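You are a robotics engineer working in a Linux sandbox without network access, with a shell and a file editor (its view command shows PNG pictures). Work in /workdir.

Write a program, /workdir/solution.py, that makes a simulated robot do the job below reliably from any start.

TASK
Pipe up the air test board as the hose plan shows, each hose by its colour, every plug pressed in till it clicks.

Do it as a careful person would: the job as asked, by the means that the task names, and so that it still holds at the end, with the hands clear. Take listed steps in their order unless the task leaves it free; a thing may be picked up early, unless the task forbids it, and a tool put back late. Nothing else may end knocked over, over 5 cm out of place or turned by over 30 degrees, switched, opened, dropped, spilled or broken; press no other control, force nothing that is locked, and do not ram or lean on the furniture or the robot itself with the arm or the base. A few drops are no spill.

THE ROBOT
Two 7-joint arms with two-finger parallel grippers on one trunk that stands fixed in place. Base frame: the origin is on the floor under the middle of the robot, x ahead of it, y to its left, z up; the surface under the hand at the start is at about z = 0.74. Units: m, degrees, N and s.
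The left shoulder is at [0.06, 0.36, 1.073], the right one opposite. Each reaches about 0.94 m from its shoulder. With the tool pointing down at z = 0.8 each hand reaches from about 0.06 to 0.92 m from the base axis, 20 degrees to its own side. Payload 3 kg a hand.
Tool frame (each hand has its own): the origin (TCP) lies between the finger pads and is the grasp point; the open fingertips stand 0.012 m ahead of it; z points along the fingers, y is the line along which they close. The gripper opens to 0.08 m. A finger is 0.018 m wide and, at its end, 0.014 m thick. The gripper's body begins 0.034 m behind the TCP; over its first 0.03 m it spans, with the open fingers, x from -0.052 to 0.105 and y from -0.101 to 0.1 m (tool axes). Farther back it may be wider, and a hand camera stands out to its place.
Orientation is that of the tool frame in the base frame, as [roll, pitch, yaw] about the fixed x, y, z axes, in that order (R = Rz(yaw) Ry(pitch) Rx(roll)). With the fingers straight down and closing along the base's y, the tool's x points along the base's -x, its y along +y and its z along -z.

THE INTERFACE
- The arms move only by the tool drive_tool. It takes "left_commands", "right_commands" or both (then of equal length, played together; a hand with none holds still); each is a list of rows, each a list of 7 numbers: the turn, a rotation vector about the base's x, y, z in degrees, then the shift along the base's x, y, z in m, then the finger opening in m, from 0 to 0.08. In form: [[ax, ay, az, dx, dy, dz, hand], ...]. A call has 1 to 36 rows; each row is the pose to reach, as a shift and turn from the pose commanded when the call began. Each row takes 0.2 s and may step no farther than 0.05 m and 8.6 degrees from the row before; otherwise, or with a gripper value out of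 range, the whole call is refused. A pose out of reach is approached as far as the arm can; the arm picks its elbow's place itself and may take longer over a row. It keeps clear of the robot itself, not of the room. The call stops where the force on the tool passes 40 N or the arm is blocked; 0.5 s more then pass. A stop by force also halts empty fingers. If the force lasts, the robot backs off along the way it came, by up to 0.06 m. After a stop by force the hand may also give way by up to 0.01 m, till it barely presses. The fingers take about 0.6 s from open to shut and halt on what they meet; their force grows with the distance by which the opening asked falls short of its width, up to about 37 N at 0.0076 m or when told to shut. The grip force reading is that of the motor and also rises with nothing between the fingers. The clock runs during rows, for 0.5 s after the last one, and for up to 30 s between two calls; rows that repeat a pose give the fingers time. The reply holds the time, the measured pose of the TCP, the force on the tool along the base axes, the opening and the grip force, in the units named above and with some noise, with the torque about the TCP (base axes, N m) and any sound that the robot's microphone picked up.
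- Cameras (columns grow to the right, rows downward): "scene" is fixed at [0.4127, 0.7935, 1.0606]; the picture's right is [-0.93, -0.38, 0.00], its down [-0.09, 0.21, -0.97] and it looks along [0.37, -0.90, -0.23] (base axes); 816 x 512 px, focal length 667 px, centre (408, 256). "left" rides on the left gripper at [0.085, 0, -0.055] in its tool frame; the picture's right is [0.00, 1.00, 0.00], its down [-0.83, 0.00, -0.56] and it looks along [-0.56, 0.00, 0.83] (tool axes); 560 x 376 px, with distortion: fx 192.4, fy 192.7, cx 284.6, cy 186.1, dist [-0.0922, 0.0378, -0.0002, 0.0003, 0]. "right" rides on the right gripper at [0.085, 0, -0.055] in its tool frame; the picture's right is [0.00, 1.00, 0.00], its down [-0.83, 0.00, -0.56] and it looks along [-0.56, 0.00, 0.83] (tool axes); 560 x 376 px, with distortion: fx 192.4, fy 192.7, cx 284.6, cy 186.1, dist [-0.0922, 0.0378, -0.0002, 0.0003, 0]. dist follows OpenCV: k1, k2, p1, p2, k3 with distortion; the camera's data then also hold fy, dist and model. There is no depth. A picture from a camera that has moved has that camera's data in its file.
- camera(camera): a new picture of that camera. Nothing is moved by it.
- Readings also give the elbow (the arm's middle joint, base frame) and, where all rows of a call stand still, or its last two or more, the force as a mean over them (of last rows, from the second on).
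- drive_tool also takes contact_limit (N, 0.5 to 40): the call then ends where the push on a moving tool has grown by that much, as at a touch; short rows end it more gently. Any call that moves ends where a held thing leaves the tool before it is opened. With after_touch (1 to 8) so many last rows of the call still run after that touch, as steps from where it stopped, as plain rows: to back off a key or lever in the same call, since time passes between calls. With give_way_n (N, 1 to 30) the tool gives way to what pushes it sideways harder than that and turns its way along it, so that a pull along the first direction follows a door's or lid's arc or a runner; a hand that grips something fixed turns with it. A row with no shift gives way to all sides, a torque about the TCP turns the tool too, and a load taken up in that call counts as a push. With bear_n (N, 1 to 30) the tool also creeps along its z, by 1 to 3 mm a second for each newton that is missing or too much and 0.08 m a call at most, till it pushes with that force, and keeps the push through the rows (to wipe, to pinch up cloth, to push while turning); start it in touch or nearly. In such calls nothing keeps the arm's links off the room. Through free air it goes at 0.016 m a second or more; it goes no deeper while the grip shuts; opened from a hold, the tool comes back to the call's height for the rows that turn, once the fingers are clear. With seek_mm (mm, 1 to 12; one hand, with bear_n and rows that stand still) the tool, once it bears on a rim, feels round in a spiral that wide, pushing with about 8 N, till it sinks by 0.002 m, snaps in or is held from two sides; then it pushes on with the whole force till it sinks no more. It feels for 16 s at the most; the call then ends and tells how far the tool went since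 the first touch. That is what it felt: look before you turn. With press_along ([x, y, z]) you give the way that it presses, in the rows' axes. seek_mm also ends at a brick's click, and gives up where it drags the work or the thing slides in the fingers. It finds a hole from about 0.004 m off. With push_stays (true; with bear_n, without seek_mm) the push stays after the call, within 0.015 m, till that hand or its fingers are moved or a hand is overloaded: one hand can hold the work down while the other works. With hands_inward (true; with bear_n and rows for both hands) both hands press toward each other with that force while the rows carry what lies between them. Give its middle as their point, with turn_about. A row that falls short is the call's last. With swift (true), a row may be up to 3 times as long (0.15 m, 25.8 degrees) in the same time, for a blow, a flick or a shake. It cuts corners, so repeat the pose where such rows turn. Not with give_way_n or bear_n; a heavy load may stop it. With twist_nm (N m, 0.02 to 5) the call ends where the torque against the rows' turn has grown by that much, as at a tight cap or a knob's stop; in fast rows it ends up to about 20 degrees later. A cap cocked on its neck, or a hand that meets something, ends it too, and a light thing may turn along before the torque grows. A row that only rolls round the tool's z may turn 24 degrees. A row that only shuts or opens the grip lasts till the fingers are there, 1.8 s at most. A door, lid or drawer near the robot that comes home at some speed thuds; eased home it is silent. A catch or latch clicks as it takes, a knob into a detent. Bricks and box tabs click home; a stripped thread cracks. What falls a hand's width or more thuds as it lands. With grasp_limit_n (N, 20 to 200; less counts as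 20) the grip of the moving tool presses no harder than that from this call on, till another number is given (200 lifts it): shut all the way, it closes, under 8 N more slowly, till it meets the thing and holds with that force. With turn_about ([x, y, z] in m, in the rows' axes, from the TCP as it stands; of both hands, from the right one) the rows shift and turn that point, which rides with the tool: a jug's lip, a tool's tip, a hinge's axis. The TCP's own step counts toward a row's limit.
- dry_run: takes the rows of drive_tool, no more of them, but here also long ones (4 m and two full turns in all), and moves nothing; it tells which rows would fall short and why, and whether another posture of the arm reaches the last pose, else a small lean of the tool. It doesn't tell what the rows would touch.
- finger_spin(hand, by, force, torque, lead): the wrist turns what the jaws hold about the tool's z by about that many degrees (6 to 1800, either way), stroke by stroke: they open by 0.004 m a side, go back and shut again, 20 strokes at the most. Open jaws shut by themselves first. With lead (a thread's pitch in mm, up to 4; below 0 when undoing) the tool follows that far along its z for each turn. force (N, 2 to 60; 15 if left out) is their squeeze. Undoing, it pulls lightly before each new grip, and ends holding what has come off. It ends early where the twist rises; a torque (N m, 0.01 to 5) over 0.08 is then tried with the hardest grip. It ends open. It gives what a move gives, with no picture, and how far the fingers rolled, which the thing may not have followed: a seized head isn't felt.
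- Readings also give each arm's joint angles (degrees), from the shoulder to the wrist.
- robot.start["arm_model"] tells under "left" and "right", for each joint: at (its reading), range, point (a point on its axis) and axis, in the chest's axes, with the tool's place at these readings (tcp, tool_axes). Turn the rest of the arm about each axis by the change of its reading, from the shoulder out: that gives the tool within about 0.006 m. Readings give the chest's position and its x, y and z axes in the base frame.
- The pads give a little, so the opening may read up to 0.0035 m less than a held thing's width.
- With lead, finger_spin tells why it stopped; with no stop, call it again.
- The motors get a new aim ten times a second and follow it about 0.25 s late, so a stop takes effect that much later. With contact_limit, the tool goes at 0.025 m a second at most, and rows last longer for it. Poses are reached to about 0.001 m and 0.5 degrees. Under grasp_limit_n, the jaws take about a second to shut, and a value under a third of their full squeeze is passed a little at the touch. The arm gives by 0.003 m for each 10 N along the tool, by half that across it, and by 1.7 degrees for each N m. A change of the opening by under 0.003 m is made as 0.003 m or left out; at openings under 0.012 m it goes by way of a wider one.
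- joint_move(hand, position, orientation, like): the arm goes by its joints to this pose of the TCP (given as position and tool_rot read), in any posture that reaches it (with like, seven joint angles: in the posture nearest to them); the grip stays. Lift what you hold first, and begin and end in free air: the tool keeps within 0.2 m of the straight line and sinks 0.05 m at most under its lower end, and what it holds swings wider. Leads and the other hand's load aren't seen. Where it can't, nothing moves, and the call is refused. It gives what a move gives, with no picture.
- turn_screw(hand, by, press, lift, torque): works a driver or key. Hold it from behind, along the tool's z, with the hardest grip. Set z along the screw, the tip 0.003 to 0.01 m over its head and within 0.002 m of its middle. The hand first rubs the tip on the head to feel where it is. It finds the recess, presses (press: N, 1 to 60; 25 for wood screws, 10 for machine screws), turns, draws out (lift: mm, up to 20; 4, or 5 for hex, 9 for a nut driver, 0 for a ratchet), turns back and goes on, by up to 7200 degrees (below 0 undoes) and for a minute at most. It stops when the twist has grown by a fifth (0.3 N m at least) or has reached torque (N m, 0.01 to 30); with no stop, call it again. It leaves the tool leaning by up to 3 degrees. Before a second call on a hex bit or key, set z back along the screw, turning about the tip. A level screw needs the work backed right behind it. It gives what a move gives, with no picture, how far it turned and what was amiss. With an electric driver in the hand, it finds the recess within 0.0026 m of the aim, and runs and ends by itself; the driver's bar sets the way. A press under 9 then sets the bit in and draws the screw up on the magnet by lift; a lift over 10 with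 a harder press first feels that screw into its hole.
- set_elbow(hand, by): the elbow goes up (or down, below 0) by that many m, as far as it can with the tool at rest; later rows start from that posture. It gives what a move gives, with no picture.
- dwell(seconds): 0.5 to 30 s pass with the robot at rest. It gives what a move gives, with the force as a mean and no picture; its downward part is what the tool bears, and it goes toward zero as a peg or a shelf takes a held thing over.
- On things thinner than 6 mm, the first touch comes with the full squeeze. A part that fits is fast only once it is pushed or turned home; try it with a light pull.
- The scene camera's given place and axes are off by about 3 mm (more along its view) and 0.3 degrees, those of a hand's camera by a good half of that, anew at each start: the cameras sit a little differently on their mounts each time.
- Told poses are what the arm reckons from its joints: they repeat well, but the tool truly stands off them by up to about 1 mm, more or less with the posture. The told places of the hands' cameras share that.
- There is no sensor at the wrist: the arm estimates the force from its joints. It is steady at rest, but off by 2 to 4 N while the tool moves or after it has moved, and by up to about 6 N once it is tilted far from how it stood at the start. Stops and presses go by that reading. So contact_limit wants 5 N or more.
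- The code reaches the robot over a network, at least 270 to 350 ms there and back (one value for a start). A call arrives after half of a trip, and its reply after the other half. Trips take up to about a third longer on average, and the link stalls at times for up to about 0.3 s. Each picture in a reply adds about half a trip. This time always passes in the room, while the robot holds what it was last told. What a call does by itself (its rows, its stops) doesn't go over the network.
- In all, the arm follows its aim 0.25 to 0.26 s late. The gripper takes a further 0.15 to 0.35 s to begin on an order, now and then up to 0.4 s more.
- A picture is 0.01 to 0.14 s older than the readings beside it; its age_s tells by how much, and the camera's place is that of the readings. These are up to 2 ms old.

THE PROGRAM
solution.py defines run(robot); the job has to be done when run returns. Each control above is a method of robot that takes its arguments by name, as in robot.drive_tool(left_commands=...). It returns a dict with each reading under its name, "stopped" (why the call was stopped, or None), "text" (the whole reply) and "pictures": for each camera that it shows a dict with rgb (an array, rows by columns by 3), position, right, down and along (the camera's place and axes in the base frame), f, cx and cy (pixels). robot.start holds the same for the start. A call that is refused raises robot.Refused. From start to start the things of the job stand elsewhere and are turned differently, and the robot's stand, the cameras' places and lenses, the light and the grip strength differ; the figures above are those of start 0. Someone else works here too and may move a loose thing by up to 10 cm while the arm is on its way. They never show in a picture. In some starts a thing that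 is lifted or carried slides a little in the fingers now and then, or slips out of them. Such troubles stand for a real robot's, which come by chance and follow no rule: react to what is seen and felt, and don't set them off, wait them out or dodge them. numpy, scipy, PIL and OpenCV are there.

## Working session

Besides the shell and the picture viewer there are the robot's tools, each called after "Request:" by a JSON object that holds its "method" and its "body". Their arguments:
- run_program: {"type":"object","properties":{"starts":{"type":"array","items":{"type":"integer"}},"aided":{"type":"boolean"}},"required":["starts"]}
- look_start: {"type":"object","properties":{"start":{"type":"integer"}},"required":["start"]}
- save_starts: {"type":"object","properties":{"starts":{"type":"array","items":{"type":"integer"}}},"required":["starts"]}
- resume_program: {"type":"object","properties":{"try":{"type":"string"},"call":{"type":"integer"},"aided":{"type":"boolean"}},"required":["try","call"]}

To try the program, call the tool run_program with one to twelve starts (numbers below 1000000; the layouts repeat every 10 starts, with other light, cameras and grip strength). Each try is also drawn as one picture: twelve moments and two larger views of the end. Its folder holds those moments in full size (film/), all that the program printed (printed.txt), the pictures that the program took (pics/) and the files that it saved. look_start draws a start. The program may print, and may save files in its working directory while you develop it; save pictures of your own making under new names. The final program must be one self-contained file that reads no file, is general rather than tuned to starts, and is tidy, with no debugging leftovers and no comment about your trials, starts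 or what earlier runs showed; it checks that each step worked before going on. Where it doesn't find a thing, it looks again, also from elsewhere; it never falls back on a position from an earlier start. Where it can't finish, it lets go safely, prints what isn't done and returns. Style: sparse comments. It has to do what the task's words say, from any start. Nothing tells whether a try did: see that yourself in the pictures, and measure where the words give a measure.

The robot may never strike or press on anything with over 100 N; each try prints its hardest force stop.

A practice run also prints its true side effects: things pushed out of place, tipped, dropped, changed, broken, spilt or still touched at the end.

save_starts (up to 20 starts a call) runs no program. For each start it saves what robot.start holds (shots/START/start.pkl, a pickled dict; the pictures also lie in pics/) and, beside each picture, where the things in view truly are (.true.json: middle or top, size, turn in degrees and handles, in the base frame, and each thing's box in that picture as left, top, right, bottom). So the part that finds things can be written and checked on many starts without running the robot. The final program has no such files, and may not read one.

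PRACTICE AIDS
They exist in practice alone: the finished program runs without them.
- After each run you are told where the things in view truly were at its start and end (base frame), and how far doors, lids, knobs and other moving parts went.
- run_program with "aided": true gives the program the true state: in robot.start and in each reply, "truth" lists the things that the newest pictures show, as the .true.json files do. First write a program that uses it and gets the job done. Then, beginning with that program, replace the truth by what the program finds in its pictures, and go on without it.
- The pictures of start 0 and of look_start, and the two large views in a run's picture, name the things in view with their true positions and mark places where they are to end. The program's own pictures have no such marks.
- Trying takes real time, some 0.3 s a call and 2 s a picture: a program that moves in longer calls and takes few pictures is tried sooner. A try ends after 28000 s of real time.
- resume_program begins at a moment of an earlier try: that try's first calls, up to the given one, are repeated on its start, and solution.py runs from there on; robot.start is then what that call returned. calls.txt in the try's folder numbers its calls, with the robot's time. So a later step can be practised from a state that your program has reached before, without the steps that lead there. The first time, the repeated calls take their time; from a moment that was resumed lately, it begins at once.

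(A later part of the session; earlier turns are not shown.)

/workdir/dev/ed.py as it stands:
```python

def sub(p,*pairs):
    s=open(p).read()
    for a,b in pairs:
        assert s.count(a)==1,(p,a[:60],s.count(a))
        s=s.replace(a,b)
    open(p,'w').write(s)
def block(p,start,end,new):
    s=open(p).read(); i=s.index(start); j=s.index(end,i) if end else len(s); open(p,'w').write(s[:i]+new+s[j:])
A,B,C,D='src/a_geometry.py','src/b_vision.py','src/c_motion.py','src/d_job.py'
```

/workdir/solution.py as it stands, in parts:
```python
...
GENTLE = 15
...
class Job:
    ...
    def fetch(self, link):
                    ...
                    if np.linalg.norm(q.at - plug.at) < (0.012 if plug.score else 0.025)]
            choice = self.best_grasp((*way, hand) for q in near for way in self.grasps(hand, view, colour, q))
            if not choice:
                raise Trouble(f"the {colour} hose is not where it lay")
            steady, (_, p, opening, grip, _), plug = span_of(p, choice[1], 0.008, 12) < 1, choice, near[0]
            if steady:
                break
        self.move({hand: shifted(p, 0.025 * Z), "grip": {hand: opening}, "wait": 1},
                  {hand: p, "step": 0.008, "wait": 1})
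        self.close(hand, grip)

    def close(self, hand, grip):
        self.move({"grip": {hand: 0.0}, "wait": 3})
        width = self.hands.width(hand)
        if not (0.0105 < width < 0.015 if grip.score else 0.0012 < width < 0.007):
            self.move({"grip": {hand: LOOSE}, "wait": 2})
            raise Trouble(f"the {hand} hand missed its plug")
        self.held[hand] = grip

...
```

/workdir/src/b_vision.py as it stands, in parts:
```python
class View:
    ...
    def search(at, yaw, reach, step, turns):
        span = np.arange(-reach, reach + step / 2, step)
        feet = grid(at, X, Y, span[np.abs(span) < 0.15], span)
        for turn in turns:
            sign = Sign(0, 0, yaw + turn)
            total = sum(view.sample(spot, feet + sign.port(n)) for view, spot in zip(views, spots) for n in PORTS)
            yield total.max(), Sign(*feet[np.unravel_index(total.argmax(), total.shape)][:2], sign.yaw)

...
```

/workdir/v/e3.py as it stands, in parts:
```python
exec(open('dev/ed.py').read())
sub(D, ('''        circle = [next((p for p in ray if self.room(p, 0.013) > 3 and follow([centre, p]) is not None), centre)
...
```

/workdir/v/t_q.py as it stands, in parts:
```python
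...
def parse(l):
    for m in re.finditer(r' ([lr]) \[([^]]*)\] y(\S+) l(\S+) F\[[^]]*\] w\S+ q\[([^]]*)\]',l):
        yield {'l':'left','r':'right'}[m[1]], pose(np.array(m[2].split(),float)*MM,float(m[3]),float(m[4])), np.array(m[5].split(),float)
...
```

View /workdir/v/a.png

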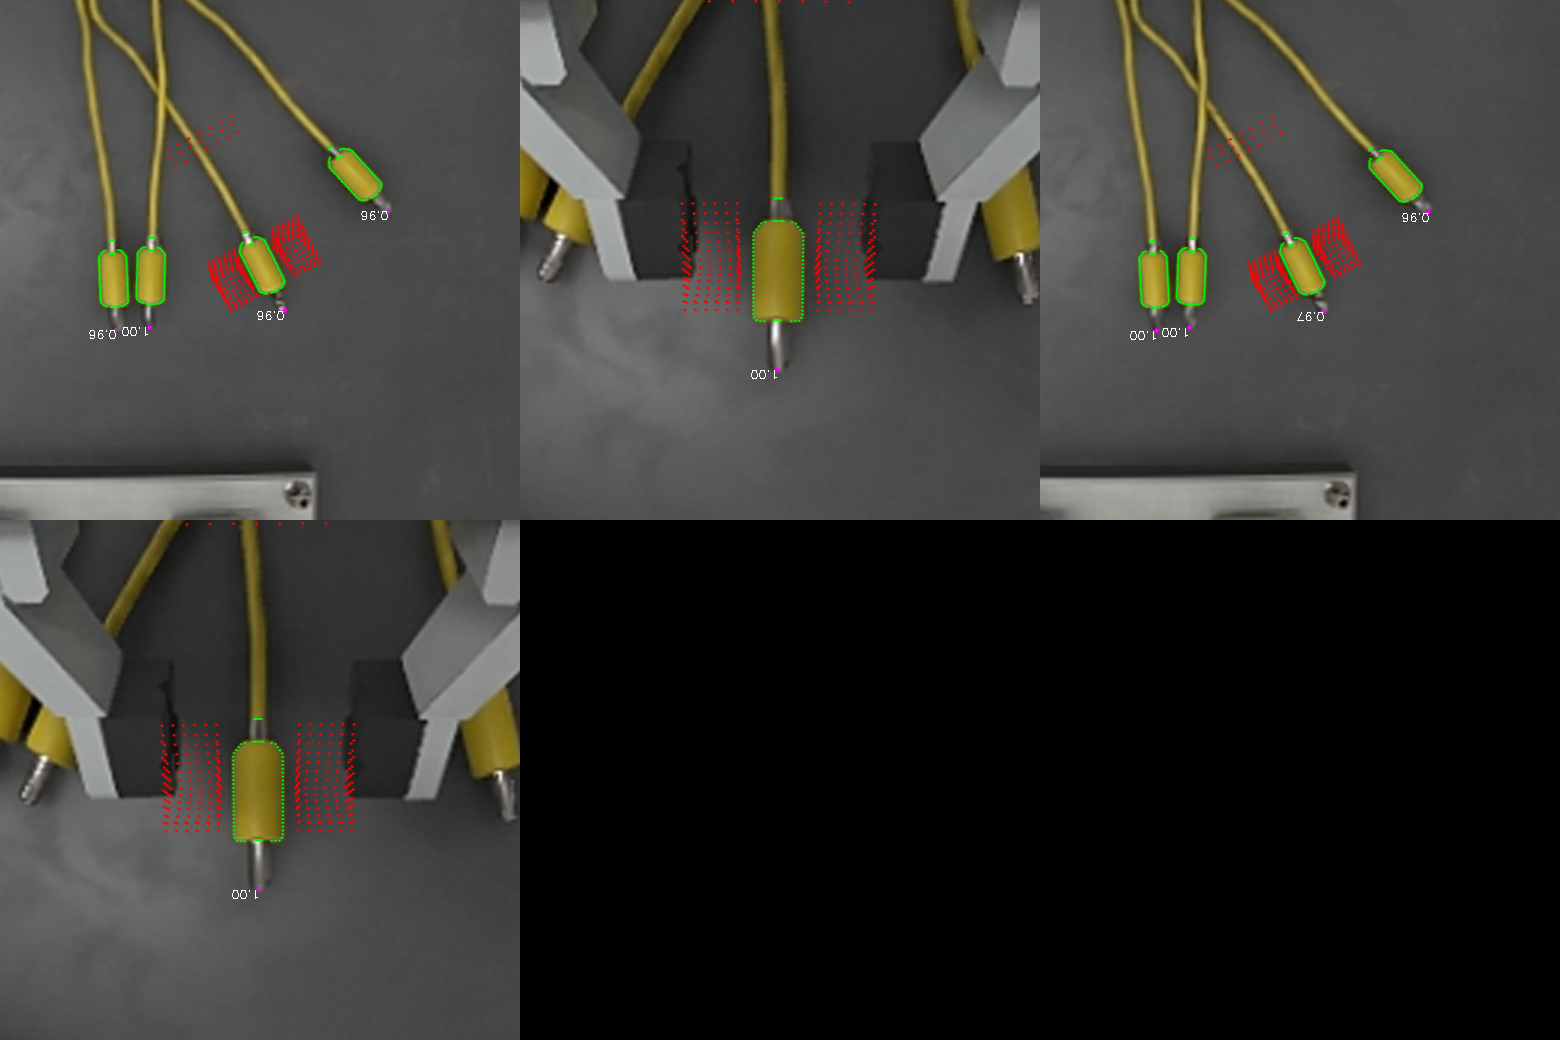

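```bash
cd /workdir && python3 - <<'E'
import re,glob,numpy as np
R=[]
for f in sorted(glob.glob('runs/04[2-9]*/log.txt')):
    L=open(f).read().split('\n')
    for i,l in enumerate(L):
        m=re.search(r' ([lr]) \[ *([-\d.]+) +([-\d.]+) +([-\d.]+) *\] y(-?\d+) l(-?\d+) F\[ *(-?\d+) +(-?\d+) +(-?\d+)\] w([\d.]+)',l)
        if m and float(m[4])<762 and 'look' in L[i-1]:
            R.append((int(m[9]),f[5:-8],l.split()[0],float(m[2]),float(m[3]),float(m[4]),int(m[5]),int(m[6]),'stop' in l))
F=np.array([r[0] for r in R]); print(len(F),np.percentile(F,[5,25,50,75,90,95,99]))
for r in sorted(R,reverse=True)[:14]: print(r)
z=np.array([r[5] for r in R if r[7]==-45]); print(np.percentile(z,[0,5,50,95,100]))
E
```

```text
254 [-2.   -1.    1.    2.    3.    3.    5.47]
(8, '046_start139', '#155', 684.1, -351.9, 759.8, -145, -45, False)
(8, '043_start99', '#182', 690.6, -354.8, 760.4, -145, -45, False)
(6, '046_start139', '#244', 788.1, 247.7, 755.8, 30, 0, False)
(5, '043_start99', '#270', 783.0, 247.5, 755.4, 57, 0, False)
(4, '048_start143', '#291', 854.2, 200.2, 755.5, 103, -45, False)
(4, '048_start137', '#63', 758.9, 325.9, 756.1, 92, -45, False)
(4, '043_start96', '#294', 627.0, 278.8, 755.8, 76, -45, False)
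(3, '048_start143', '#371', 629.4, 227.5, 756.1, 81, -45, False)
(3, '048_start143', '#235', 757.7, 208.7, 755.6, 90, -45, False)
(3, '048_start141', '#205', 658.3, -296.3, 756.7, -38, -45, False)
(3, '048_start137', '#260', 626.9, -228.8, 756.3, -56, -45, False)
(3, '048_start134', '#156', 867.0, -238.8, 756.4, -121, -45, False)
(3, '048_start132', '#65', 745.7, 181.1, 756.1, 82, -45, False)
(3, '048_start132', '#302', 628.2, 225.2, 755.4, 90, -45, False)
[754.9   755.525 756.2   757.    760.4  ]
```

```bash
cd /workdir && python3 - <<'E'
exec(open('dev/ed.py').read())
sub(D,('''                  {hand: p, "step": 0.008, "wait": 1})
        self.close(hand, grip)''','''                  {hand: p, "step": 0.008, "wait": 1}, feel=GENTLE)
        self.close(hand, grip)'''))
E
cat src/*.py > solution.py && python3 -c "import ast;ast.parse(open('solution.py').read())" && awk 'length>120' solution.py; diff v/final_050.py solution.py; cp solution.py v/final_051.py; rm -rf v/src_051; cp -r src v/src_051
```

```text
516a517,518
>             if 0.3 < fit.score <= 0.7:
>                 fit = fit_plug([view], colour, fit, *level)
780c782
<         self.faults = Trouble, robot.Refused, ValueError
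---
>         self.missed, self.faults = [], (Trouble, robot.Refused, ValueError)
845,847c847,851
<     def best_grasp(self, choices):
<         """The cheapest of (cost, pose, opening, grip, hand, ...) that has room and is in reach."""
<         for choice in sorted(choices, key=lambda c: c[0]):
---
>     def best_grasp(self, choices, missed):
>         """The cheapest of (cost, pose, opening, grip, hand, ...) that has room and is in reach.
> 
>         Poses that have come to nothing before cost more."""
>         for choice in sorted(choices, key=lambda c: c[0] + 25 * sum(span_of(c[1], p, 0.012, 90) < 1 for p in missed)):
855c859
<         self.link, colour, choices = link, link[0], []
---
>         self.link, colour, choices, missed = link, link[0], [], list(self.missed)
862,863c866,867
<             choice = self.best_grasp(choices)
<             if choice and choice[-1].score:
---
>             choice = self.best_grasp(choices, missed)
>             if choice and choice[-1].score and not missed:
869a874
>             self.missed.append(p)
874c879,880
<             choice = self.best_grasp((*way, hand) for q in near for way in self.grasps(hand, view, colour, q))
---
>             ways = [(*way, hand) for q in near for way in self.grasps(hand, view, colour, q)]
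>             choice = self.best_grasp(ways, missed)
881c887
<                   {hand: p, "step": 0.008, "wait": 1})
---
>                   {hand: p, "step": 0.008, "wait": 1}, feel=GENTLE)
882a889
>         self.missed.clear()
```

Request:
{"method": "run_program", "body": {"starts": [189,199,160,161,162,163,164,165,166,167,168,209], "aided": false}}

```text
start 189: the program ran to its end; ended at 1073 s after 360 calls; force stops 0; side effects: none; picture: runs/051_start189/film.png
truly, at the start (base frame, m): blue air hose middle [0.678, 0.269, 0.743]; blue hose plug middle [0.672, 0.168, 0.747], turned 8.0 degrees; blue hose plug middle [0.71, 0.174, 0.747], turned -173.0 degrees; blue air hose middle [0.669, -0.443, 0.743]; blue hose plug middle [0.675, -0.342, 0.747], turned -14.0 degrees; blue hose plug middle [0.712, -0.351, 0.747], turned 165.0 degrees; blue air hose middle [0.834, -0.409, 0.743]; blue hose plug middle [0.776, -0.326, 0.747], turned 25.0 degrees; blue hose plug middle [0.811, -0.31, 0.747], turned -157.0 degrees; yellow air hose middle [0.599, -0.387, 0.743]; yellow hose plug middle [0.56, -0.294, 0.747], turned -173.0 degrees; yellow hose plug middle [0.597, -0.286, 0.747], turned -171.0 degrees; yellow air hose middle [0.763, 0.325, 0.744]; yellow hose plug middle [0.757, 0.225, 0.747], turned -176.0 degrees; yellow hose plug middle [0.776, 0.226, 0.747], turned 180.0 degrees; yellow air hose middle [0.801, 0.333, 0.744]
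truly, at the end (base frame, m): blue air hose middle [0.781, -0.115, 0.819]; blue hose plug middle [0.812, -0.033, 0.808], turned -72.0 degrees; blue hose plug middle [0.706, -0.166, 0.808], turned 166.0 degrees; blue air hose middle [0.74, 0.036, 0.837]; blue hose plug middle [0.812, 0.086, 0.808], turned -111.0 degrees; blue hose plug middle [0.706, -0.054, 0.808], turned -13.0 degrees; blue air hose middle [0.796, -0.101, 0.825]; blue hose plug middle [0.812, -0.154, 0.808], turned 24.0 degrees; blue hose plug middle [0.706, -0.11, 0.808], turned -71.0 degrees; yellow air hose middle [0.757, -0.144, 0.855]; yellow hose plug middle [0.664, -0.166, 0.808], turned -96.0 degrees; yellow hose plug middle [0.812, -0.076, 0.808], turned 30.0 degrees; yellow air hose middle [0.757, -0.026, 0.878]; yellow hose plug middle [0.664, -0.054, 0.808], turned -24.0 degrees; yellow hose plug middle [0.812, 0.044, 0.808], turned 31.0 degrees; yellow air hose middle [0.769, -0.116, 0.855]

start 199: the program ran to its end; ended at 1071 s after 356 calls; force stops 0; side effects: none; picture: runs/051_start199/film.png
truly, at the start (base frame, m): blue air hose middle [0.678, 0.269, 0.743]; blue hose plug middle [0.672, 0.168, 0.747], turned 8.0 degrees; blue hose plug middle [0.71, 0.174, 0.747], turned -173.0 degrees; blue air hose middle [0.669, -0.443, 0.743]; blue hose plug middle [0.675, -0.342, 0.747], turned -14.0 degrees; blue hose plug middle [0.712, -0.351, 0.747], turned 165.0 degrees; blue air hose middle [0.834, -0.409, 0.743]; blue hose plug middle [0.776, -0.326, 0.747], turned 25.0 degrees; blue hose plug middle [0.811, -0.31, 0.747], turned -157.0 degrees; yellow air hose middle [0.599, -0.387, 0.743]; yellow hose plug middle [0.56, -0.294, 0.747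], turned -173.0 degrees; yellow hose plug middle [0.597, -0.286, 0.747], turned -171.0 degrees; yellow air hose middle [0.763, 0.325, 0.744]; yellow hose plug middle [0.757, 0.225, 0.747], turned -176.0 degrees; yellow hose plug middle [0.776, 0.226, 0.747], turned 180.0 degrees; yellow air hose middle [0.801, 0.333, 0.744]
truly, at the end (base frame, m): blue air hose middle [0.788, -0.124, 0.823]; blue hose plug middle [0.812, -0.034, 0.808], turned -59.0 degrees; blue hose plug middle [0.706, -0.166, 0.808], turned 166.0 degrees; blue air hose middle [0.797, -0.016, 0.842]; blue hose plug middle [0.706, -0.054, 0.808], turned -13.0 degrees; blue hose plug middle [0.812, 0.086, 0.808], turned -82.0 degrees; blue air hose middle [0.792, -0.089, 0.842]; blue hose plug middle [0.812, -0.154, 0.808], turned 34.0 degrees; blue hose plug middle [0.706, -0.11, 0.808], turned -69.0 degrees; yellow air hose middle [0.755, -0.142, 0.852]; yellow hose plug middle [0.664, -0.166, 0.808], turned -96.0 degrees; yellow hose plug middle [0.812, -0.076, 0.808], turned 30.0 degrees; yellow air hose middle [0.76, -0.027, 0.873]; yellow hose plug middle [0.664, -0.054, 0.808], turned -23.0 degrees; yellow hose plug middle [0.812, 0.044, 0.808], turned 9.0 degrees; yellow air hose middle [0.769, -0.117, 0.858]

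start 160: the program ran to its end; ended at 1030 s after 348 calls; force stops 0; side effects: none; picture: runs/051_start160/film.png
truly, at the start (base frame, m): blue air hose middle [0.643, 0.302, 0.743]; blue hose plug middle [0.678, 0.207, 0.747], turned 31.0 degrees; blue hose plug middle [0.71, 0.226, 0.747], turned -150.0 degrees; blue air hose middle [0.732, -0.446, 0.743]; blue hose plug middle [0.703, -0.349, 0.747], turned 6.0 degrees; blue hose plug middle [0.741, -0.345, 0.747], turned -175.0 degrees; blue air hose middle [0.807, -0.415, 0.743]; blue hose plug middle [0.783, -0.317, 0.747], turned 3.0 degrees; blue hose plug middle [0.821, -0.315, 0.747], turned -178.0 degrees; yellow air hose middle [0.643, -0.453, 0.743]; yellow hose plug middle [0.613, -0.356, 0.747], turned -179.0 degrees; yellow hose plug middle [0.651, -0.352, 0.747], turned -176.0 degrees; yellow air hose middle [0.769, 0.268, 0.743]; yellow hose plug middle [0.765, 0.167, 0.747], turned 10.0 degrees; yellow hose plug middle [0.803, 0.172, 0.747], turned -173.0 degrees; yellow air hose middle [0.877, 0.311, 0.743]
truly, at the end (base frame, m): blue air hose middle [0.756, 0.029, 0.852]; blue hose plug middle [0.706, -0.054, 0.808], turned -105.0 degrees; blue hose plug middle [0.812, 0.086, 0.808], turned 151.0 degrees; blue air hose middle [0.748, -0.074, 0.843]; blue hose plug middle [0.812, -0.034, 0.808], turned 33.0 degrees; blue hose plug middle [0.706, -0.166, 0.808], turned -74.0 degrees; blue air hose middle [0.792, -0.097, 0.824]; blue hose plug middle [0.812, -0.154, 0.808], turned 34.0 degrees; blue hose plug middle [0.706, -0.11, 0.808], turned -70.0 degrees; yellow air hose middle [0.756, -0.142, 0.858]; yellow hose plug middle [0.664, -0.166, 0.808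], turned -95.0 degrees; yellow hose plug middle [0.812, -0.076, 0.808], turned 43.0 degrees; yellow air hose middle [0.769, -0.117, 0.857]; yellow hose plug middle [0.664, -0.11, 0.808], turned 166.0 degrees; yellow hose plug middle [0.812, -0.196, 0.808], turned -116.0 degrees; yellow air hose middle [0.774, -0.034, 0.857]

start 161: the program ran to its end; ended at 1029 s after 340 calls; force stops 0; side effects: none; picture: runs/051_start161/film.png
truly, at the start (base frame, m): blue air hose middle [0.663, 0.309, 0.743]; blue hose plug middle [0.666, 0.208, 0.747], turned 13.0 degrees; blue hose plug middle [0.703, 0.216, 0.747], turned -168.0 degrees; blue air hose middle [0.681, -0.43, 0.744]; blue hose plug middle [0.709, -0.334, 0.747], turned 154.0 degrees; blue hose plug middle [0.737, -0.345, 0.747], turned 154.0 degrees; blue air hose middle [0.849, -0.392, 0.743]; blue hose plug middle [0.848, -0.291, 0.747], turned -10.0 degrees; blue hose plug middle [0.885, -0.298, 0.747], turned 169.0 degrees; yellow air hose middle [0.641, -0.405, 0.744]; yellow hose plug middle [0.618, -0.304, 0.747], turned 5.0 degrees; yellow hose plug middle [0.65, -0.309, 0.747], turned 6.0 degrees; yellow air hose middle [0.796, 0.31, 0.743]; yellow hose plug middle [0.761, 0.215, 0.747], turned -7.0 degrees; yellow hose plug middle [0.798, 0.209, 0.747], turned 169.0 degrees; yellow air hose middle [0.862, 0.265, 0.743]
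truly, at the end (base frame, m): blue air hose middle [0.793, -0.122, 0.821]; blue hose plug middle [0.812, -0.034, 0.808], turned -70.0 degrees; blue hose plug middle [0.706, -0.166, 0.808], turned 166.0 degrees; blue air hose middle [0.752, -0.157, 0.875]; blue hose plug middle [0.706, -0.11, 0.808], turned -115.0 degrees; blue hose plug middle [0.812, -0.154, 0.808], turned 25.0 degrees; blue air hose middle [0.797, -0.016, 0.836]; blue hose plug middle [0.706, -0.054, 0.808], turned -7.0 degrees; blue hose plug middle [0.812, 0.086, 0.808], turned -87.0 degrees; yellow air hose middle [0.737, -0.166, 0.88]; yellow hose plug middle [0.664, -0.11, 0.808], turned -89.0 degrees; yellow hose plug middle [0.812, -0.196, 0.808], turned 21.0 degrees; yellow air hose middle [0.754, -0.111, 0.874]; yellow hose plug middle [0.664, -0.166, 0.808], turned 166.0 degrees; yellow hose plug middle [0.812, -0.076, 0.808], turned -105.0 degrees; yellow air hose middle [0.773, -0.034, 0.84]

start 162: the program ran to its end; ended at 1028 s after 341 calls; force stops 0; side effects: none; picture: runs/051_start162/film.png
truly, at the start (base frame, m): blue air hose middle [0.685, 0.319, 0.743]; blue hose plug middle [0.666, 0.219, 0.747], turned 0.0 degrees; blue hose plug middle [0.704, 0.219, 0.747], turned 179.0 degrees; blue air hose middle [0.723, -0.425, 0.743]; blue hose plug middle [0.702, -0.325, 0.747], turned 1.0 degrees; blue hose plug middle [0.74, -0.325, 0.747], turned -180.0 degrees; blue air hose middle [0.859, -0.424, 0.743]; blue hose plug middle [0.853, -0.322, 0.747], turned -7.0 degrees; blue hose plug middle [0.89, -0.327, 0.747], turned 172.0 degrees; yellow air hose middle [0.636, -0.396, 0.743]; yellow hose plug middle [0.616, -0.296, 0.747],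 turned 175.0 degrees; yellow hose plug middle [0.654, -0.296, 0.747], turned 178.0 degrees; yellow air hose middle [0.777, 0.27, 0.743]; yellow hose plug middle [0.746, 0.174, 0.747], turned -6.0 degrees; yellow hose plug middle [0.783, 0.168, 0.747], turned 171.0 degrees; yellow air hose middle [0.854, 0.281, 0.743]
truly, at the end (base frame, m): blue air hose middle [0.758, 0.032, 0.849]; blue hose plug middle [0.706, -0.054, 0.808], turned -106.0 degrees; blue hose plug middle [0.812, 0.086, 0.808], turned 158.0 degrees; blue air hose middle [0.779, -0.106, 0.849]; blue hose plug middle [0.812, -0.034, 0.808], turned 22.0 degrees; blue hose plug middle [0.706, -0.166, 0.808], turned -64.0 degrees; blue air hose middle [0.793, -0.088, 0.839]; blue hose plug middle [0.812, -0.154, 0.808], turned 27.0 degrees; blue hose plug middle [0.706, -0.11, 0.808], turned -66.0 degrees; yellow air hose middle [0.738, -0.165, 0.88]; yellow hose plug middle [0.664, -0.11, 0.807], turned -98.0 degrees; yellow hose plug middle [0.812, -0.196, 0.808], turned 12.0 degrees; yellow air hose middle [0.752, -0.108, 0.872]; yellow hose plug middle [0.664, -0.166, 0.808], turned 172.0 degrees; yellow hose plug middle [0.812, -0.076, 0.808], turned -106.0 degrees; yellow air hose middle [0.773, -0.035, 0.849]

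start 163: the program ran to its end; ended at 1106 s after 385 calls; force stops 0; side effects: none; picture: runs/051_start163/film.png
truly, at the start (base frame, m): blue air hose middle [0.69, 0.296, 0.743]; blue hose plug middle [0.664, 0.198, 0.747], turned -4.0 degrees; blue hose plug middle [0.702, 0.196, 0.747], turned 175.0 degrees; blue air hose middle [0.719, -0.393, 0.743]; blue hose plug middle [0.701, -0.287, 0.747], turned 3.0 degrees; blue hose plug middle [0.739, -0.3, 0.747], turned -176.0 degrees; blue air hose middle [0.823, -0.433, 0.746]; blue hose plug middle [0.809, -0.336, 0.747], turned -168.0 degrees; blue hose plug middle [0.846, -0.336, 0.748], turned -177.0 degrees; yellow air hose middle [0.632, -0.423, 0.743]; yellow hose plug middle [0.616, -0.323, 0.747], turned 173.0 degrees; yellow hose plug middle [0.654, -0.324, 0.747], turned 176.0 degrees; yellow air hose middle [0.768, 0.303, 0.743]; yellow hose plug middle [0.757, 0.202, 0.747], turned 7.0 degrees; yellow hose plug middle [0.795, 0.205, 0.747], turned -176.0 degrees; yellow air hose middle [0.852, 0.295, 0.743]
truly, at the end (base frame, m): blue air hose middle [0.753, 0.042, 0.852]; blue hose plug middle [0.706, -0.054, 0.808], turned -106.0 degrees; blue hose plug middle [0.812, 0.086, 0.808], turned 158.0 degrees; blue air hose middle [0.79, -0.117, 0.839]; blue hose plug middle [0.812, -0.034, 0.808], turned 19.0 degrees; blue hose plug middle [0.706, -0.166, 0.808], turned -61.0 degrees; blue air hose middle [0.786, -0.101, 0.83]; blue hose plug middle [0.706, -0.11, 0.808], turned 3.0 degrees; blue hose plug middle [0.812, -0.154, 0.808], turned -145.0 degrees; yellow air hose middle [0.756, -0.141, 0.857]; yellow hose plug middle [0.664, -0.166, 0.808], turned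 -92.0 degrees; yellow hose plug middle [0.812, -0.076, 0.808], turned 24.0 degrees; yellow air hose middle [0.768, -0.121, 0.866]; yellow hose plug middle [0.664, -0.11, 0.808], turned 166.0 degrees; yellow hose plug middle [0.812, -0.196, 0.808], turned -116.0 degrees; yellow air hose middle [0.771, -0.034, 0.846]

start 164: the program ran to its end; ended at 1220 s after 423 calls; force stops 0; side effects: none; picture: runs/051_start164/film.png
truly, at the start (base frame, m): blue air hose middle [0.702, 0.344, 0.743]; blue hose plug middle [0.656, 0.254, 0.747], turned -16.0 degrees; blue hose plug middle [0.692, 0.243, 0.747], turned 163.0 degrees; blue air hose middle [0.735, -0.393, 0.743]; blue hose plug middle [0.7, -0.297, 0.747], turned 10.0 degrees; blue hose plug middle [0.738, -0.291, 0.747], turned -172.0 degrees; blue air hose middle [0.836, -0.328, 0.743]; blue hose plug middle [0.872, -0.233, 0.747], turned -31.0 degrees; blue hose plug middle [0.905, -0.253, 0.747], turned 148.0 degrees; yellow air hose middle [0.663, -0.385, 0.743]; yellow hose plug middle [0.622, -0.293, 0.747], turned -172.0 degrees; yellow hose plug middle [0.659, -0.284, 0.747], turned -170.0 degrees; yellow air hose middle [0.787, 0.352, 0.743]; yellow hose plug middle [0.752, 0.257, 0.747], turned -7.0 degrees; yellow hose plug middle [0.79, 0.25, 0.747], turned 169.0 degrees; yellow air hose middle [0.88, 0.319, 0.743]
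truly, at the end (base frame, m): blue air hose middle [0.751, 0.091, 0.827]; blue hose plug middle [0.706, -0.004, 0.808], turned -105.0 degrees; blue hose plug middle [0.812, 0.136, 0.808], turned 151.0 degrees; blue air hose middle [0.8, -0.081, 0.835]; blue hose plug middle [0.706, -0.116, 0.808], turned 9.0 degrees; blue hose plug middle [0.812, 0.016, 0.808], turned -68.0 degrees; blue air hose middle [0.792, -0.039, 0.841]; blue hose plug middle [0.812, -0.104, 0.808], turned 26.0 degrees; blue hose plug middle [0.706, -0.06, 0.808], turned -61.0 degrees; yellow air hose middle [0.757, -0.095, 0.849]; yellow hose plug middle [0.664, -0.116, 0.808], turned -91.0 degrees; yellow hose plug middle [0.812, -0.026, 0.808], turned 29.0 degrees; yellow air hose middle [0.767, -0.072, 0.868]; yellow hose plug middle [0.664, -0.06, 0.808], turned 176.0 degrees; yellow hose plug middle [0.812, -0.146, 0.808], turned -119.0 degrees; yellow air hose middle [0.772, 0.017, 0.851]
Trying again: the plug is not home in GATE BACK

start 165: the program ran to its end; ended at 1064 s after 359 calls; force stops 0; side effects: none; picture: runs/051_start165/film.png
truly, at the start (base frame, m): blue air hose middle [0.646, 0.312, 0.743]; blue hose plug middle [0.646, 0.211, 0.747], turned 11.0 degrees; blue hose plug middle [0.683, 0.219, 0.747], turned -170.0 degrees; blue air hose middle [0.691, -0.407, 0.743]; blue hose plug middle [0.687, -0.305, 0.747], turned -8.0 degrees; blue hose plug middle [0.725, -0.311, 0.747], turned 171.0 degrees; blue air hose middle [0.824, -0.388, 0.743]; blue hose plug middle [0.79, -0.293, 0.747], turned 9.0 degrees; blue hose plug middle [0.828, -0.287, 0.747], turned -172.0 degrees; yellow air hose middle [0.576, -0.41, 0.743]; yellow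 hose plug middle [0.562, -0.31, 0.747], turned 172.0 degrees; yellow hose plug middle [0.6, -0.312, 0.747], turned 175.0 degrees; yellow air hose middle [0.746, 0.315, 0.743]; yellow hose plug middle [0.758, 0.214, 0.747], turned 19.0 degrees; yellow hose plug middle [0.794, 0.225, 0.747], turned -164.0 degrees; yellow air hose middle [0.848, 0.275, 0.743]
truly, at the end (base frame, m): blue air hose middle [0.758, 0.031, 0.848]; blue hose plug middle [0.706, -0.054, 0.808], turned -106.0 degrees; blue hose plug middle [0.812, 0.086, 0.808], turned 159.0 degrees; blue air hose middle [0.779, -0.107, 0.848]; blue hose plug middle [0.812, -0.034, 0.808], turned 23.0 degrees; blue hose plug middle [0.706, -0.166, 0.808], turned -63.0 degrees; blue air hose middle [0.787, -0.085, 0.845]; blue hose plug middle [0.812, -0.154, 0.808], turned 34.0 degrees; blue hose plug middle [0.706, -0.11, 0.808], turned -68.0 degrees; yellow air hose middle [0.736, -0.165, 0.88]; yellow hose plug middle [0.664, -0.11, 0.808], turned -95.0 degrees; yellow hose plug middle [0.812, -0.196, 0.808], turned 19.0 degrees; yellow air hose middle [0.742, -0.092, 0.837]; yellow hose plug middle [0.664, -0.166, 0.808], turned 175.0 degrees; yellow hose plug middle [0.812, -0.076, 0.808], turned -103.0 degrees; yellow air hose middle [0.775, -0.035, 0.851]

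start 166: the program ran to its end; ended at 1122 s after 381 calls; force stops 0; side effects: none; picture: runs/051_start166/film.png
truly, at the start (base frame, m): blue air hose middle [0.703, 0.381, 0.743]; blue hose plug middle [0.677, 0.283, 0.747], turned -4.0 degrees; blue hose plug middle [0.714, 0.28, 0.747], turned 175.0 degrees; blue air hose middle [0.688, -0.356, 0.743]; blue hose plug middle [0.662, -0.257, 0.747], turned 4.0 degrees; blue hose plug middle [0.7, -0.255, 0.747], turned -177.0 degrees; blue air hose middle [0.832, -0.399, 0.743]; blue hose plug middle [0.779, -0.312, 0.747], turned 21.0 degrees; blue hose plug middle [0.815, -0.299, 0.747], turned -160.0 degrees; yellow air hose middle [0.545, -0.331, 0.743]; yellow hose plug middle [0.574, -0.234, 0.747], turned -28.0 degrees; yellow hose plug middle [0.608, -0.251, 0.747], turned -27.0 degrees; yellow air hose middle [0.774, 0.334, 0.743]; yellow hose plug middle [0.751, 0.235, 0.747], turned -1.0 degrees; yellow hose plug middle [0.789, 0.233, 0.747], turned 176.0 degrees; yellow air hose middle [0.833, 0.359, 0.743]
truly, at the end (base frame, m): blue air hose middle [0.744, 0.082, 0.833]; blue hose plug middle [0.706, -0.004, 0.808], turned -104.0 degrees; blue hose plug middle [0.812, 0.136, 0.808], turned 158.0 degrees; blue air hose middle [0.792, -0.064, 0.873]; blue hose plug middle [0.812, 0.016, 0.808], turned -110.0 degrees; blue hose plug middle [0.706, -0.116, 0.808], turned 17.0 degrees; blue air hose middle [0.793, -0.04, 0.853]; blue hose plug middle [0.812, -0.104, 0.808], turned 35.0 degrees; blue hose plug middle [0.706, -0.06, 0.808], turned -70.0 degrees; yellow air hose middle [0.736, -0.114, 0.883]; yellow hose plug middle [0.664, -0.06, 0.808], turned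 -106.0 degrees; yellow hose plug middle [0.812, -0.146, 0.808], turned 22.0 degrees; yellow air hose middle [0.721, -0.032, 0.842]; yellow hose plug middle [0.664, -0.116, 0.808], turned 176.0 degrees; yellow hose plug middle [0.812, -0.026, 0.808], turned -104.0 degrees; yellow air hose middle [0.774, 0.017, 0.857]

start 167: the program ran to its end; ended at 1073 s after 356 calls; force stops 0; side effects: none; picture: runs/051_start167/film.png
truly, at the start (base frame, m): blue air hose middle [0.67, 0.375, 0.743]; blue hose plug middle [0.667, 0.274, 0.747], turned 10.0 degrees; blue hose plug middle [0.705, 0.281, 0.747], turned -171.0 degrees; blue air hose middle [0.673, -0.294, 0.745]; blue hose plug middle [0.699, -0.197, 0.747], turned 153.0 degrees; blue hose plug middle [0.735, -0.211, 0.747], turned 155.0 degrees; blue air hose middle [0.811, -0.295, 0.743]; blue hose plug middle [0.828, -0.195, 0.747], turned -20.0 degrees; blue hose plug middle [0.864, -0.208, 0.747], turned 159.0 degrees; yellow air hose middle [0.665, -0.315, 0.745]; yellow hose plug middle [0.595, -0.245, 0.747], turned 32.0 degrees; yellow hose plug middle [0.621, -0.223, 0.747], turned 18.0 degrees; yellow air hose middle [0.775, 0.417, 0.743]; yellow hose plug middle [0.759, 0.317, 0.747], turned 4.0 degrees; yellow hose plug middle [0.797, 0.318, 0.747], turned -179.0 degrees; yellow air hose middle [0.869, 0.391, 0.743]
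truly, at the end (base frame, m): blue air hose middle [0.747, 0.024, 0.826]; blue hose plug middle [0.706, -0.066, 0.808], turned -85.0 degrees; blue hose plug middle [0.812, 0.066, 0.808], turned 162.0 degrees; blue air hose middle [0.754, -0.058, 0.873]; blue hose plug middle [0.706, -0.01, 0.808], turned -103.0 degrees; blue hose plug middle [0.812, -0.054, 0.808], turned 27.0 degrees; blue air hose middle [0.797, 0.086, 0.832]; blue hose plug middle [0.706, 0.046, 0.808], turned -6.0 degrees; blue hose plug middle [0.812, 0.186, 0.808], turned -78.0 degrees; yellow air hose middle [0.739, -0.063, 0.881]; yellow hose plug middle [0.664, -0.01, 0.808], turned -89.0 degrees; yellow hose plug middle [0.812, -0.096, 0.808], turned 15.0 degrees; yellow air hose middle [0.772, -0.047, 0.832]; yellow hose plug middle [0.812, 0.024, 0.808], turned -146.0 degrees; yellow hose plug middle [0.664, -0.066, 0.808], turned -123.0 degrees; yellow air hose middle [0.774, 0.064, 0.849]

start 168: the program ran to its end; ended at 1122 s after 372 calls; force stops 0; side effects: none; picture: runs/051_start168/film.png
truly, at the start (base frame, m): blue air hose middle [0.723, 0.229, 0.743]; blue hose plug middle [0.677, 0.14, 0.747], turned 161.0 degrees; blue hose plug middle [0.712, 0.128, 0.747], turned 162.0 degrees; blue air hose middle [0.706, -0.492, 0.743]; blue hose plug middle [0.705, -0.391, 0.747], turned -10.0 degrees; blue hose plug middle [0.743, -0.398, 0.747], turned 169.0 degrees; blue air hose middle [0.787, -0.463, 0.743]; blue hose plug middle [0.812, -0.365, 0.747], turned -25.0 degrees; blue hose plug middle [0.847, -0.381, 0.747], turned 154.0 degrees; yellow air hose middle [0.6, -0.447, 0.743]; yellow hose plug middle [0.617, -0.348, 0.747],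 turned 154.0 degrees; yellow hose plug middle [0.653, -0.361, 0.747], turned 157.0 degrees; yellow air hose middle [0.791, 0.223, 0.743]; yellow hose plug middle [0.76, 0.126, 0.747], turned -5.0 degrees; yellow hose plug middle [0.798, 0.123, 0.747], turned 173.0 degrees; yellow air hose middle [0.852, 0.238, 0.743]
truly, at the end (base frame, m): blue air hose middle [0.754, -0.018, 0.845]; blue hose plug middle [0.706, -0.104, 0.808], turned -105.0 degrees; blue hose plug middle [0.812, 0.036, 0.808], turned 151.0 degrees; blue air hose middle [0.75, -0.125, 0.841]; blue hose plug middle [0.812, -0.084, 0.808], turned 29.0 degrees; blue hose plug middle [0.706, -0.216, 0.808], turned -72.0 degrees; blue air hose middle [0.791, -0.147, 0.824]; blue hose plug middle [0.812, -0.204, 0.808], turned 34.0 degrees; blue hose plug middle [0.706, -0.16, 0.808], turned -74.0 degrees; yellow air hose middle [0.756, -0.191, 0.857]; yellow hose plug middle [0.664, -0.216, 0.808], turned -94.0 degrees; yellow hose plug middle [0.812, -0.126, 0.808], turned 31.0 degrees; yellow air hose middle [0.766, -0.172, 0.868]; yellow hose plug middle [0.664, -0.16, 0.808], turned 168.0 degrees; yellow hose plug middle [0.812, -0.246, 0.808], turned -120.0 degrees; yellow air hose middle [0.72, -0.018, 0.838]
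Trying again: the plug is not home in P

start 209: the program ran to its end; ended at 1150 s after 394 calls; force stops 0; side effects: none; picture: runs/051_start209/film.png
truly, at the start (base frame, m): blue air hose middle [0.678, 0.269, 0.743]; blue hose plug middle [0.672, 0.168, 0.747], turned 8.0 degrees; blue hose plug middle [0.71, 0.174, 0.747], turned -173.0 degrees; blue air hose middle [0.669, -0.443, 0.743]; blue hose plug middle [0.675, -0.342, 0.747], turned -14.0 degrees; blue hose plug middle [0.712, -0.351, 0.747], turned 165.0 degrees; blue air hose middle [0.834, -0.409, 0.743]; blue hose plug middle [0.776, -0.326, 0.747], turned 25.0 degrees; blue hose plug middle [0.811, -0.31, 0.747], turned -157.0 degrees; yellow air hose middle [0.599, -0.387, 0.743]; yellow hose plug middle [0.56, -0.294, 0.747], turned -173.0 degrees; yellow hose plug middle [0.597, -0.286, 0.747], turned -171.0 degrees; yellow air hose middle [0.763, 0.325, 0.744]; yellow hose plug middle [0.757, 0.225, 0.747], turned -176.0 degrees; yellow hose plug middle [0.776, 0.226, 0.747], turned 180.0 degrees; yellow air hose middle [0.801, 0.333, 0.744]
truly, at the end (base frame, m): blue air hose middle [0.787, -0.125, 0.822]; blue hose plug middle [0.812, -0.034, 0.808], turned -68.0 degrees; blue hose plug middle [0.706, -0.166, 0.808], turned 161.0 degrees; blue air hose middle [0.797, -0.1, 0.861]; blue hose plug middle [0.812, -0.154, 0.808], turned -2.0 degrees; blue hose plug middle [0.706, -0.11, 0.808], turned 7.0 degrees; blue air hose middle [0.798, -0.015, 0.843]; blue hose plug middle [0.706, -0.054, 0.808], turned -2.0 degrees; blue hose plug middle [0.812, 0.086, 0.808], turned -88.0 degrees; yellow air hose middle [0.755, -0.142, 0.86]; yellow hose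 plug middle [0.664, -0.166, 0.808], turned -95.0 degrees; yellow hose plug middle [0.812, -0.076, 0.808], turned 42.0 degrees; yellow air hose middle [0.757, -0.026, 0.875]; yellow hose plug middle [0.664, -0.054, 0.808], turned -22.0 degrees; yellow hose plug middle [0.812, 0.044, 0.808], turned 14.0 degrees; yellow air hose middle [0.767, -0.117, 0.859]
Trying again: the blue hose is not where it lay
Trying again: stopped in row 6
```

```bash
cd /workdir; rm -f v/a.png; python3 dev/ver.py 051; cmp solution.py v/final_051.py && echo same
```

```text
051_start160 SO+0.1 SB-0.1 GO+0.1 PO-0.7 PB-0.1 GB+0.1 1A+0.3 2A+0.2 3A+0.3 1B-0.4 2B-0.3 3B+0.6 AA-0.4 PP-0.1 open -
051_start161 SO+0.4 SB+0.1 GO-0.5 PO+0.3 PB+0.6 GB-0.0 1A-0.2 2A-0.7 3A-0.0 1B-0.3 2B-0.6 3B+0.1 AA-0.4 PP-0.3 open -
051_start162 SO-0.2 SB+1.4 GO+0.2 PO+0.1 PB-0.3 GB-0.1 1A-0.2 2A-0.3 3A+0.1 1B-0.4 2B-0.6 3B-0.3 AA-0.3 PP-0.3 open -
051_start163 SO+0.1 SB-0.0 GO-0.6 PO-0.0 PB+0.1 GB-0.1 1A-0.3 2A+0.3 3A+0.4 1B-0.3 2B-0.5 3B-0.1 AA-0.6 PP-0.5 open -
051_start164 SO-1.2 SB+0.0 GO-0.3 PO-0.3 PB+0.6 GB+0.1 1A-0.4 2A+0.3 3A+0.6 1B-0.2 2B-0.2 3B-0.1 AA-1.0 PP-0.2 open -
051_start165 SO-0.9 SB-0.1? GO-0.7 PO-0.5 PB-0.6 GB-0.5 1A-0.5 2A-1.0 3A-0.3 1B-0.8 2B-1.0 3B-0.4 AA-0.6 PP-0.4 open -
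051_start166 SO-0.3 SB-0.5 GO-0.4 PO-0.0 PB-0.7 GB-0.1 1A-0.4 2A-0.2 3A-0.2 1B-1.1 2B-0.9 3B-0.8 AA-1.1 PP-0.9 open -
051_start167 SO-0.5 SB+0.5 GO-0.3 PO-0.3 PB-0.4 GB-0.0 1A-0.7 2A+0.0 3A-0.3 1B-0.4 2B-0.5 3B-0.2 AA-0.5 PP-0.1 open -
051_start168 SO-0.7 SB-0.8 GO-0.5 PO-1.9 PB-0.7 GB-0.5 1A-0.8 2A-0.9 3A-0.7 1B-1.2 2B-1.1 3B-0.9 AA+0.2 PP-1.5 open -
051_start189 SO+0.2 SB-0.6 GO-0.8 PO+0.1 PB-0.1 GB-0.4 1A-0.5 2A-0.5 3A+0.4 1B-0.6 2B-0.4 3B+0.2 AA-1.0 PP-1.0 open -
051_start199 SO-1.2 SB-0.6? GO-0.9 PO-0.4 PB+0.2 GB-0.4 1A-0.6 2A-0.2 3A+0.3 1B-0.9 2B-0.6 3B-0.3 AA-0.6 PP-0.4 open -
051_start209 SO-1.0 SB-0.8 GO-0.8 PO-1.1 PB-0.2 GB-0.6 1A-0.8 2A-0.6 3A-0.0 1B-1.2 2B-1.1 3B+0.2 AA-0.6 PP-1.2 open -
same
```

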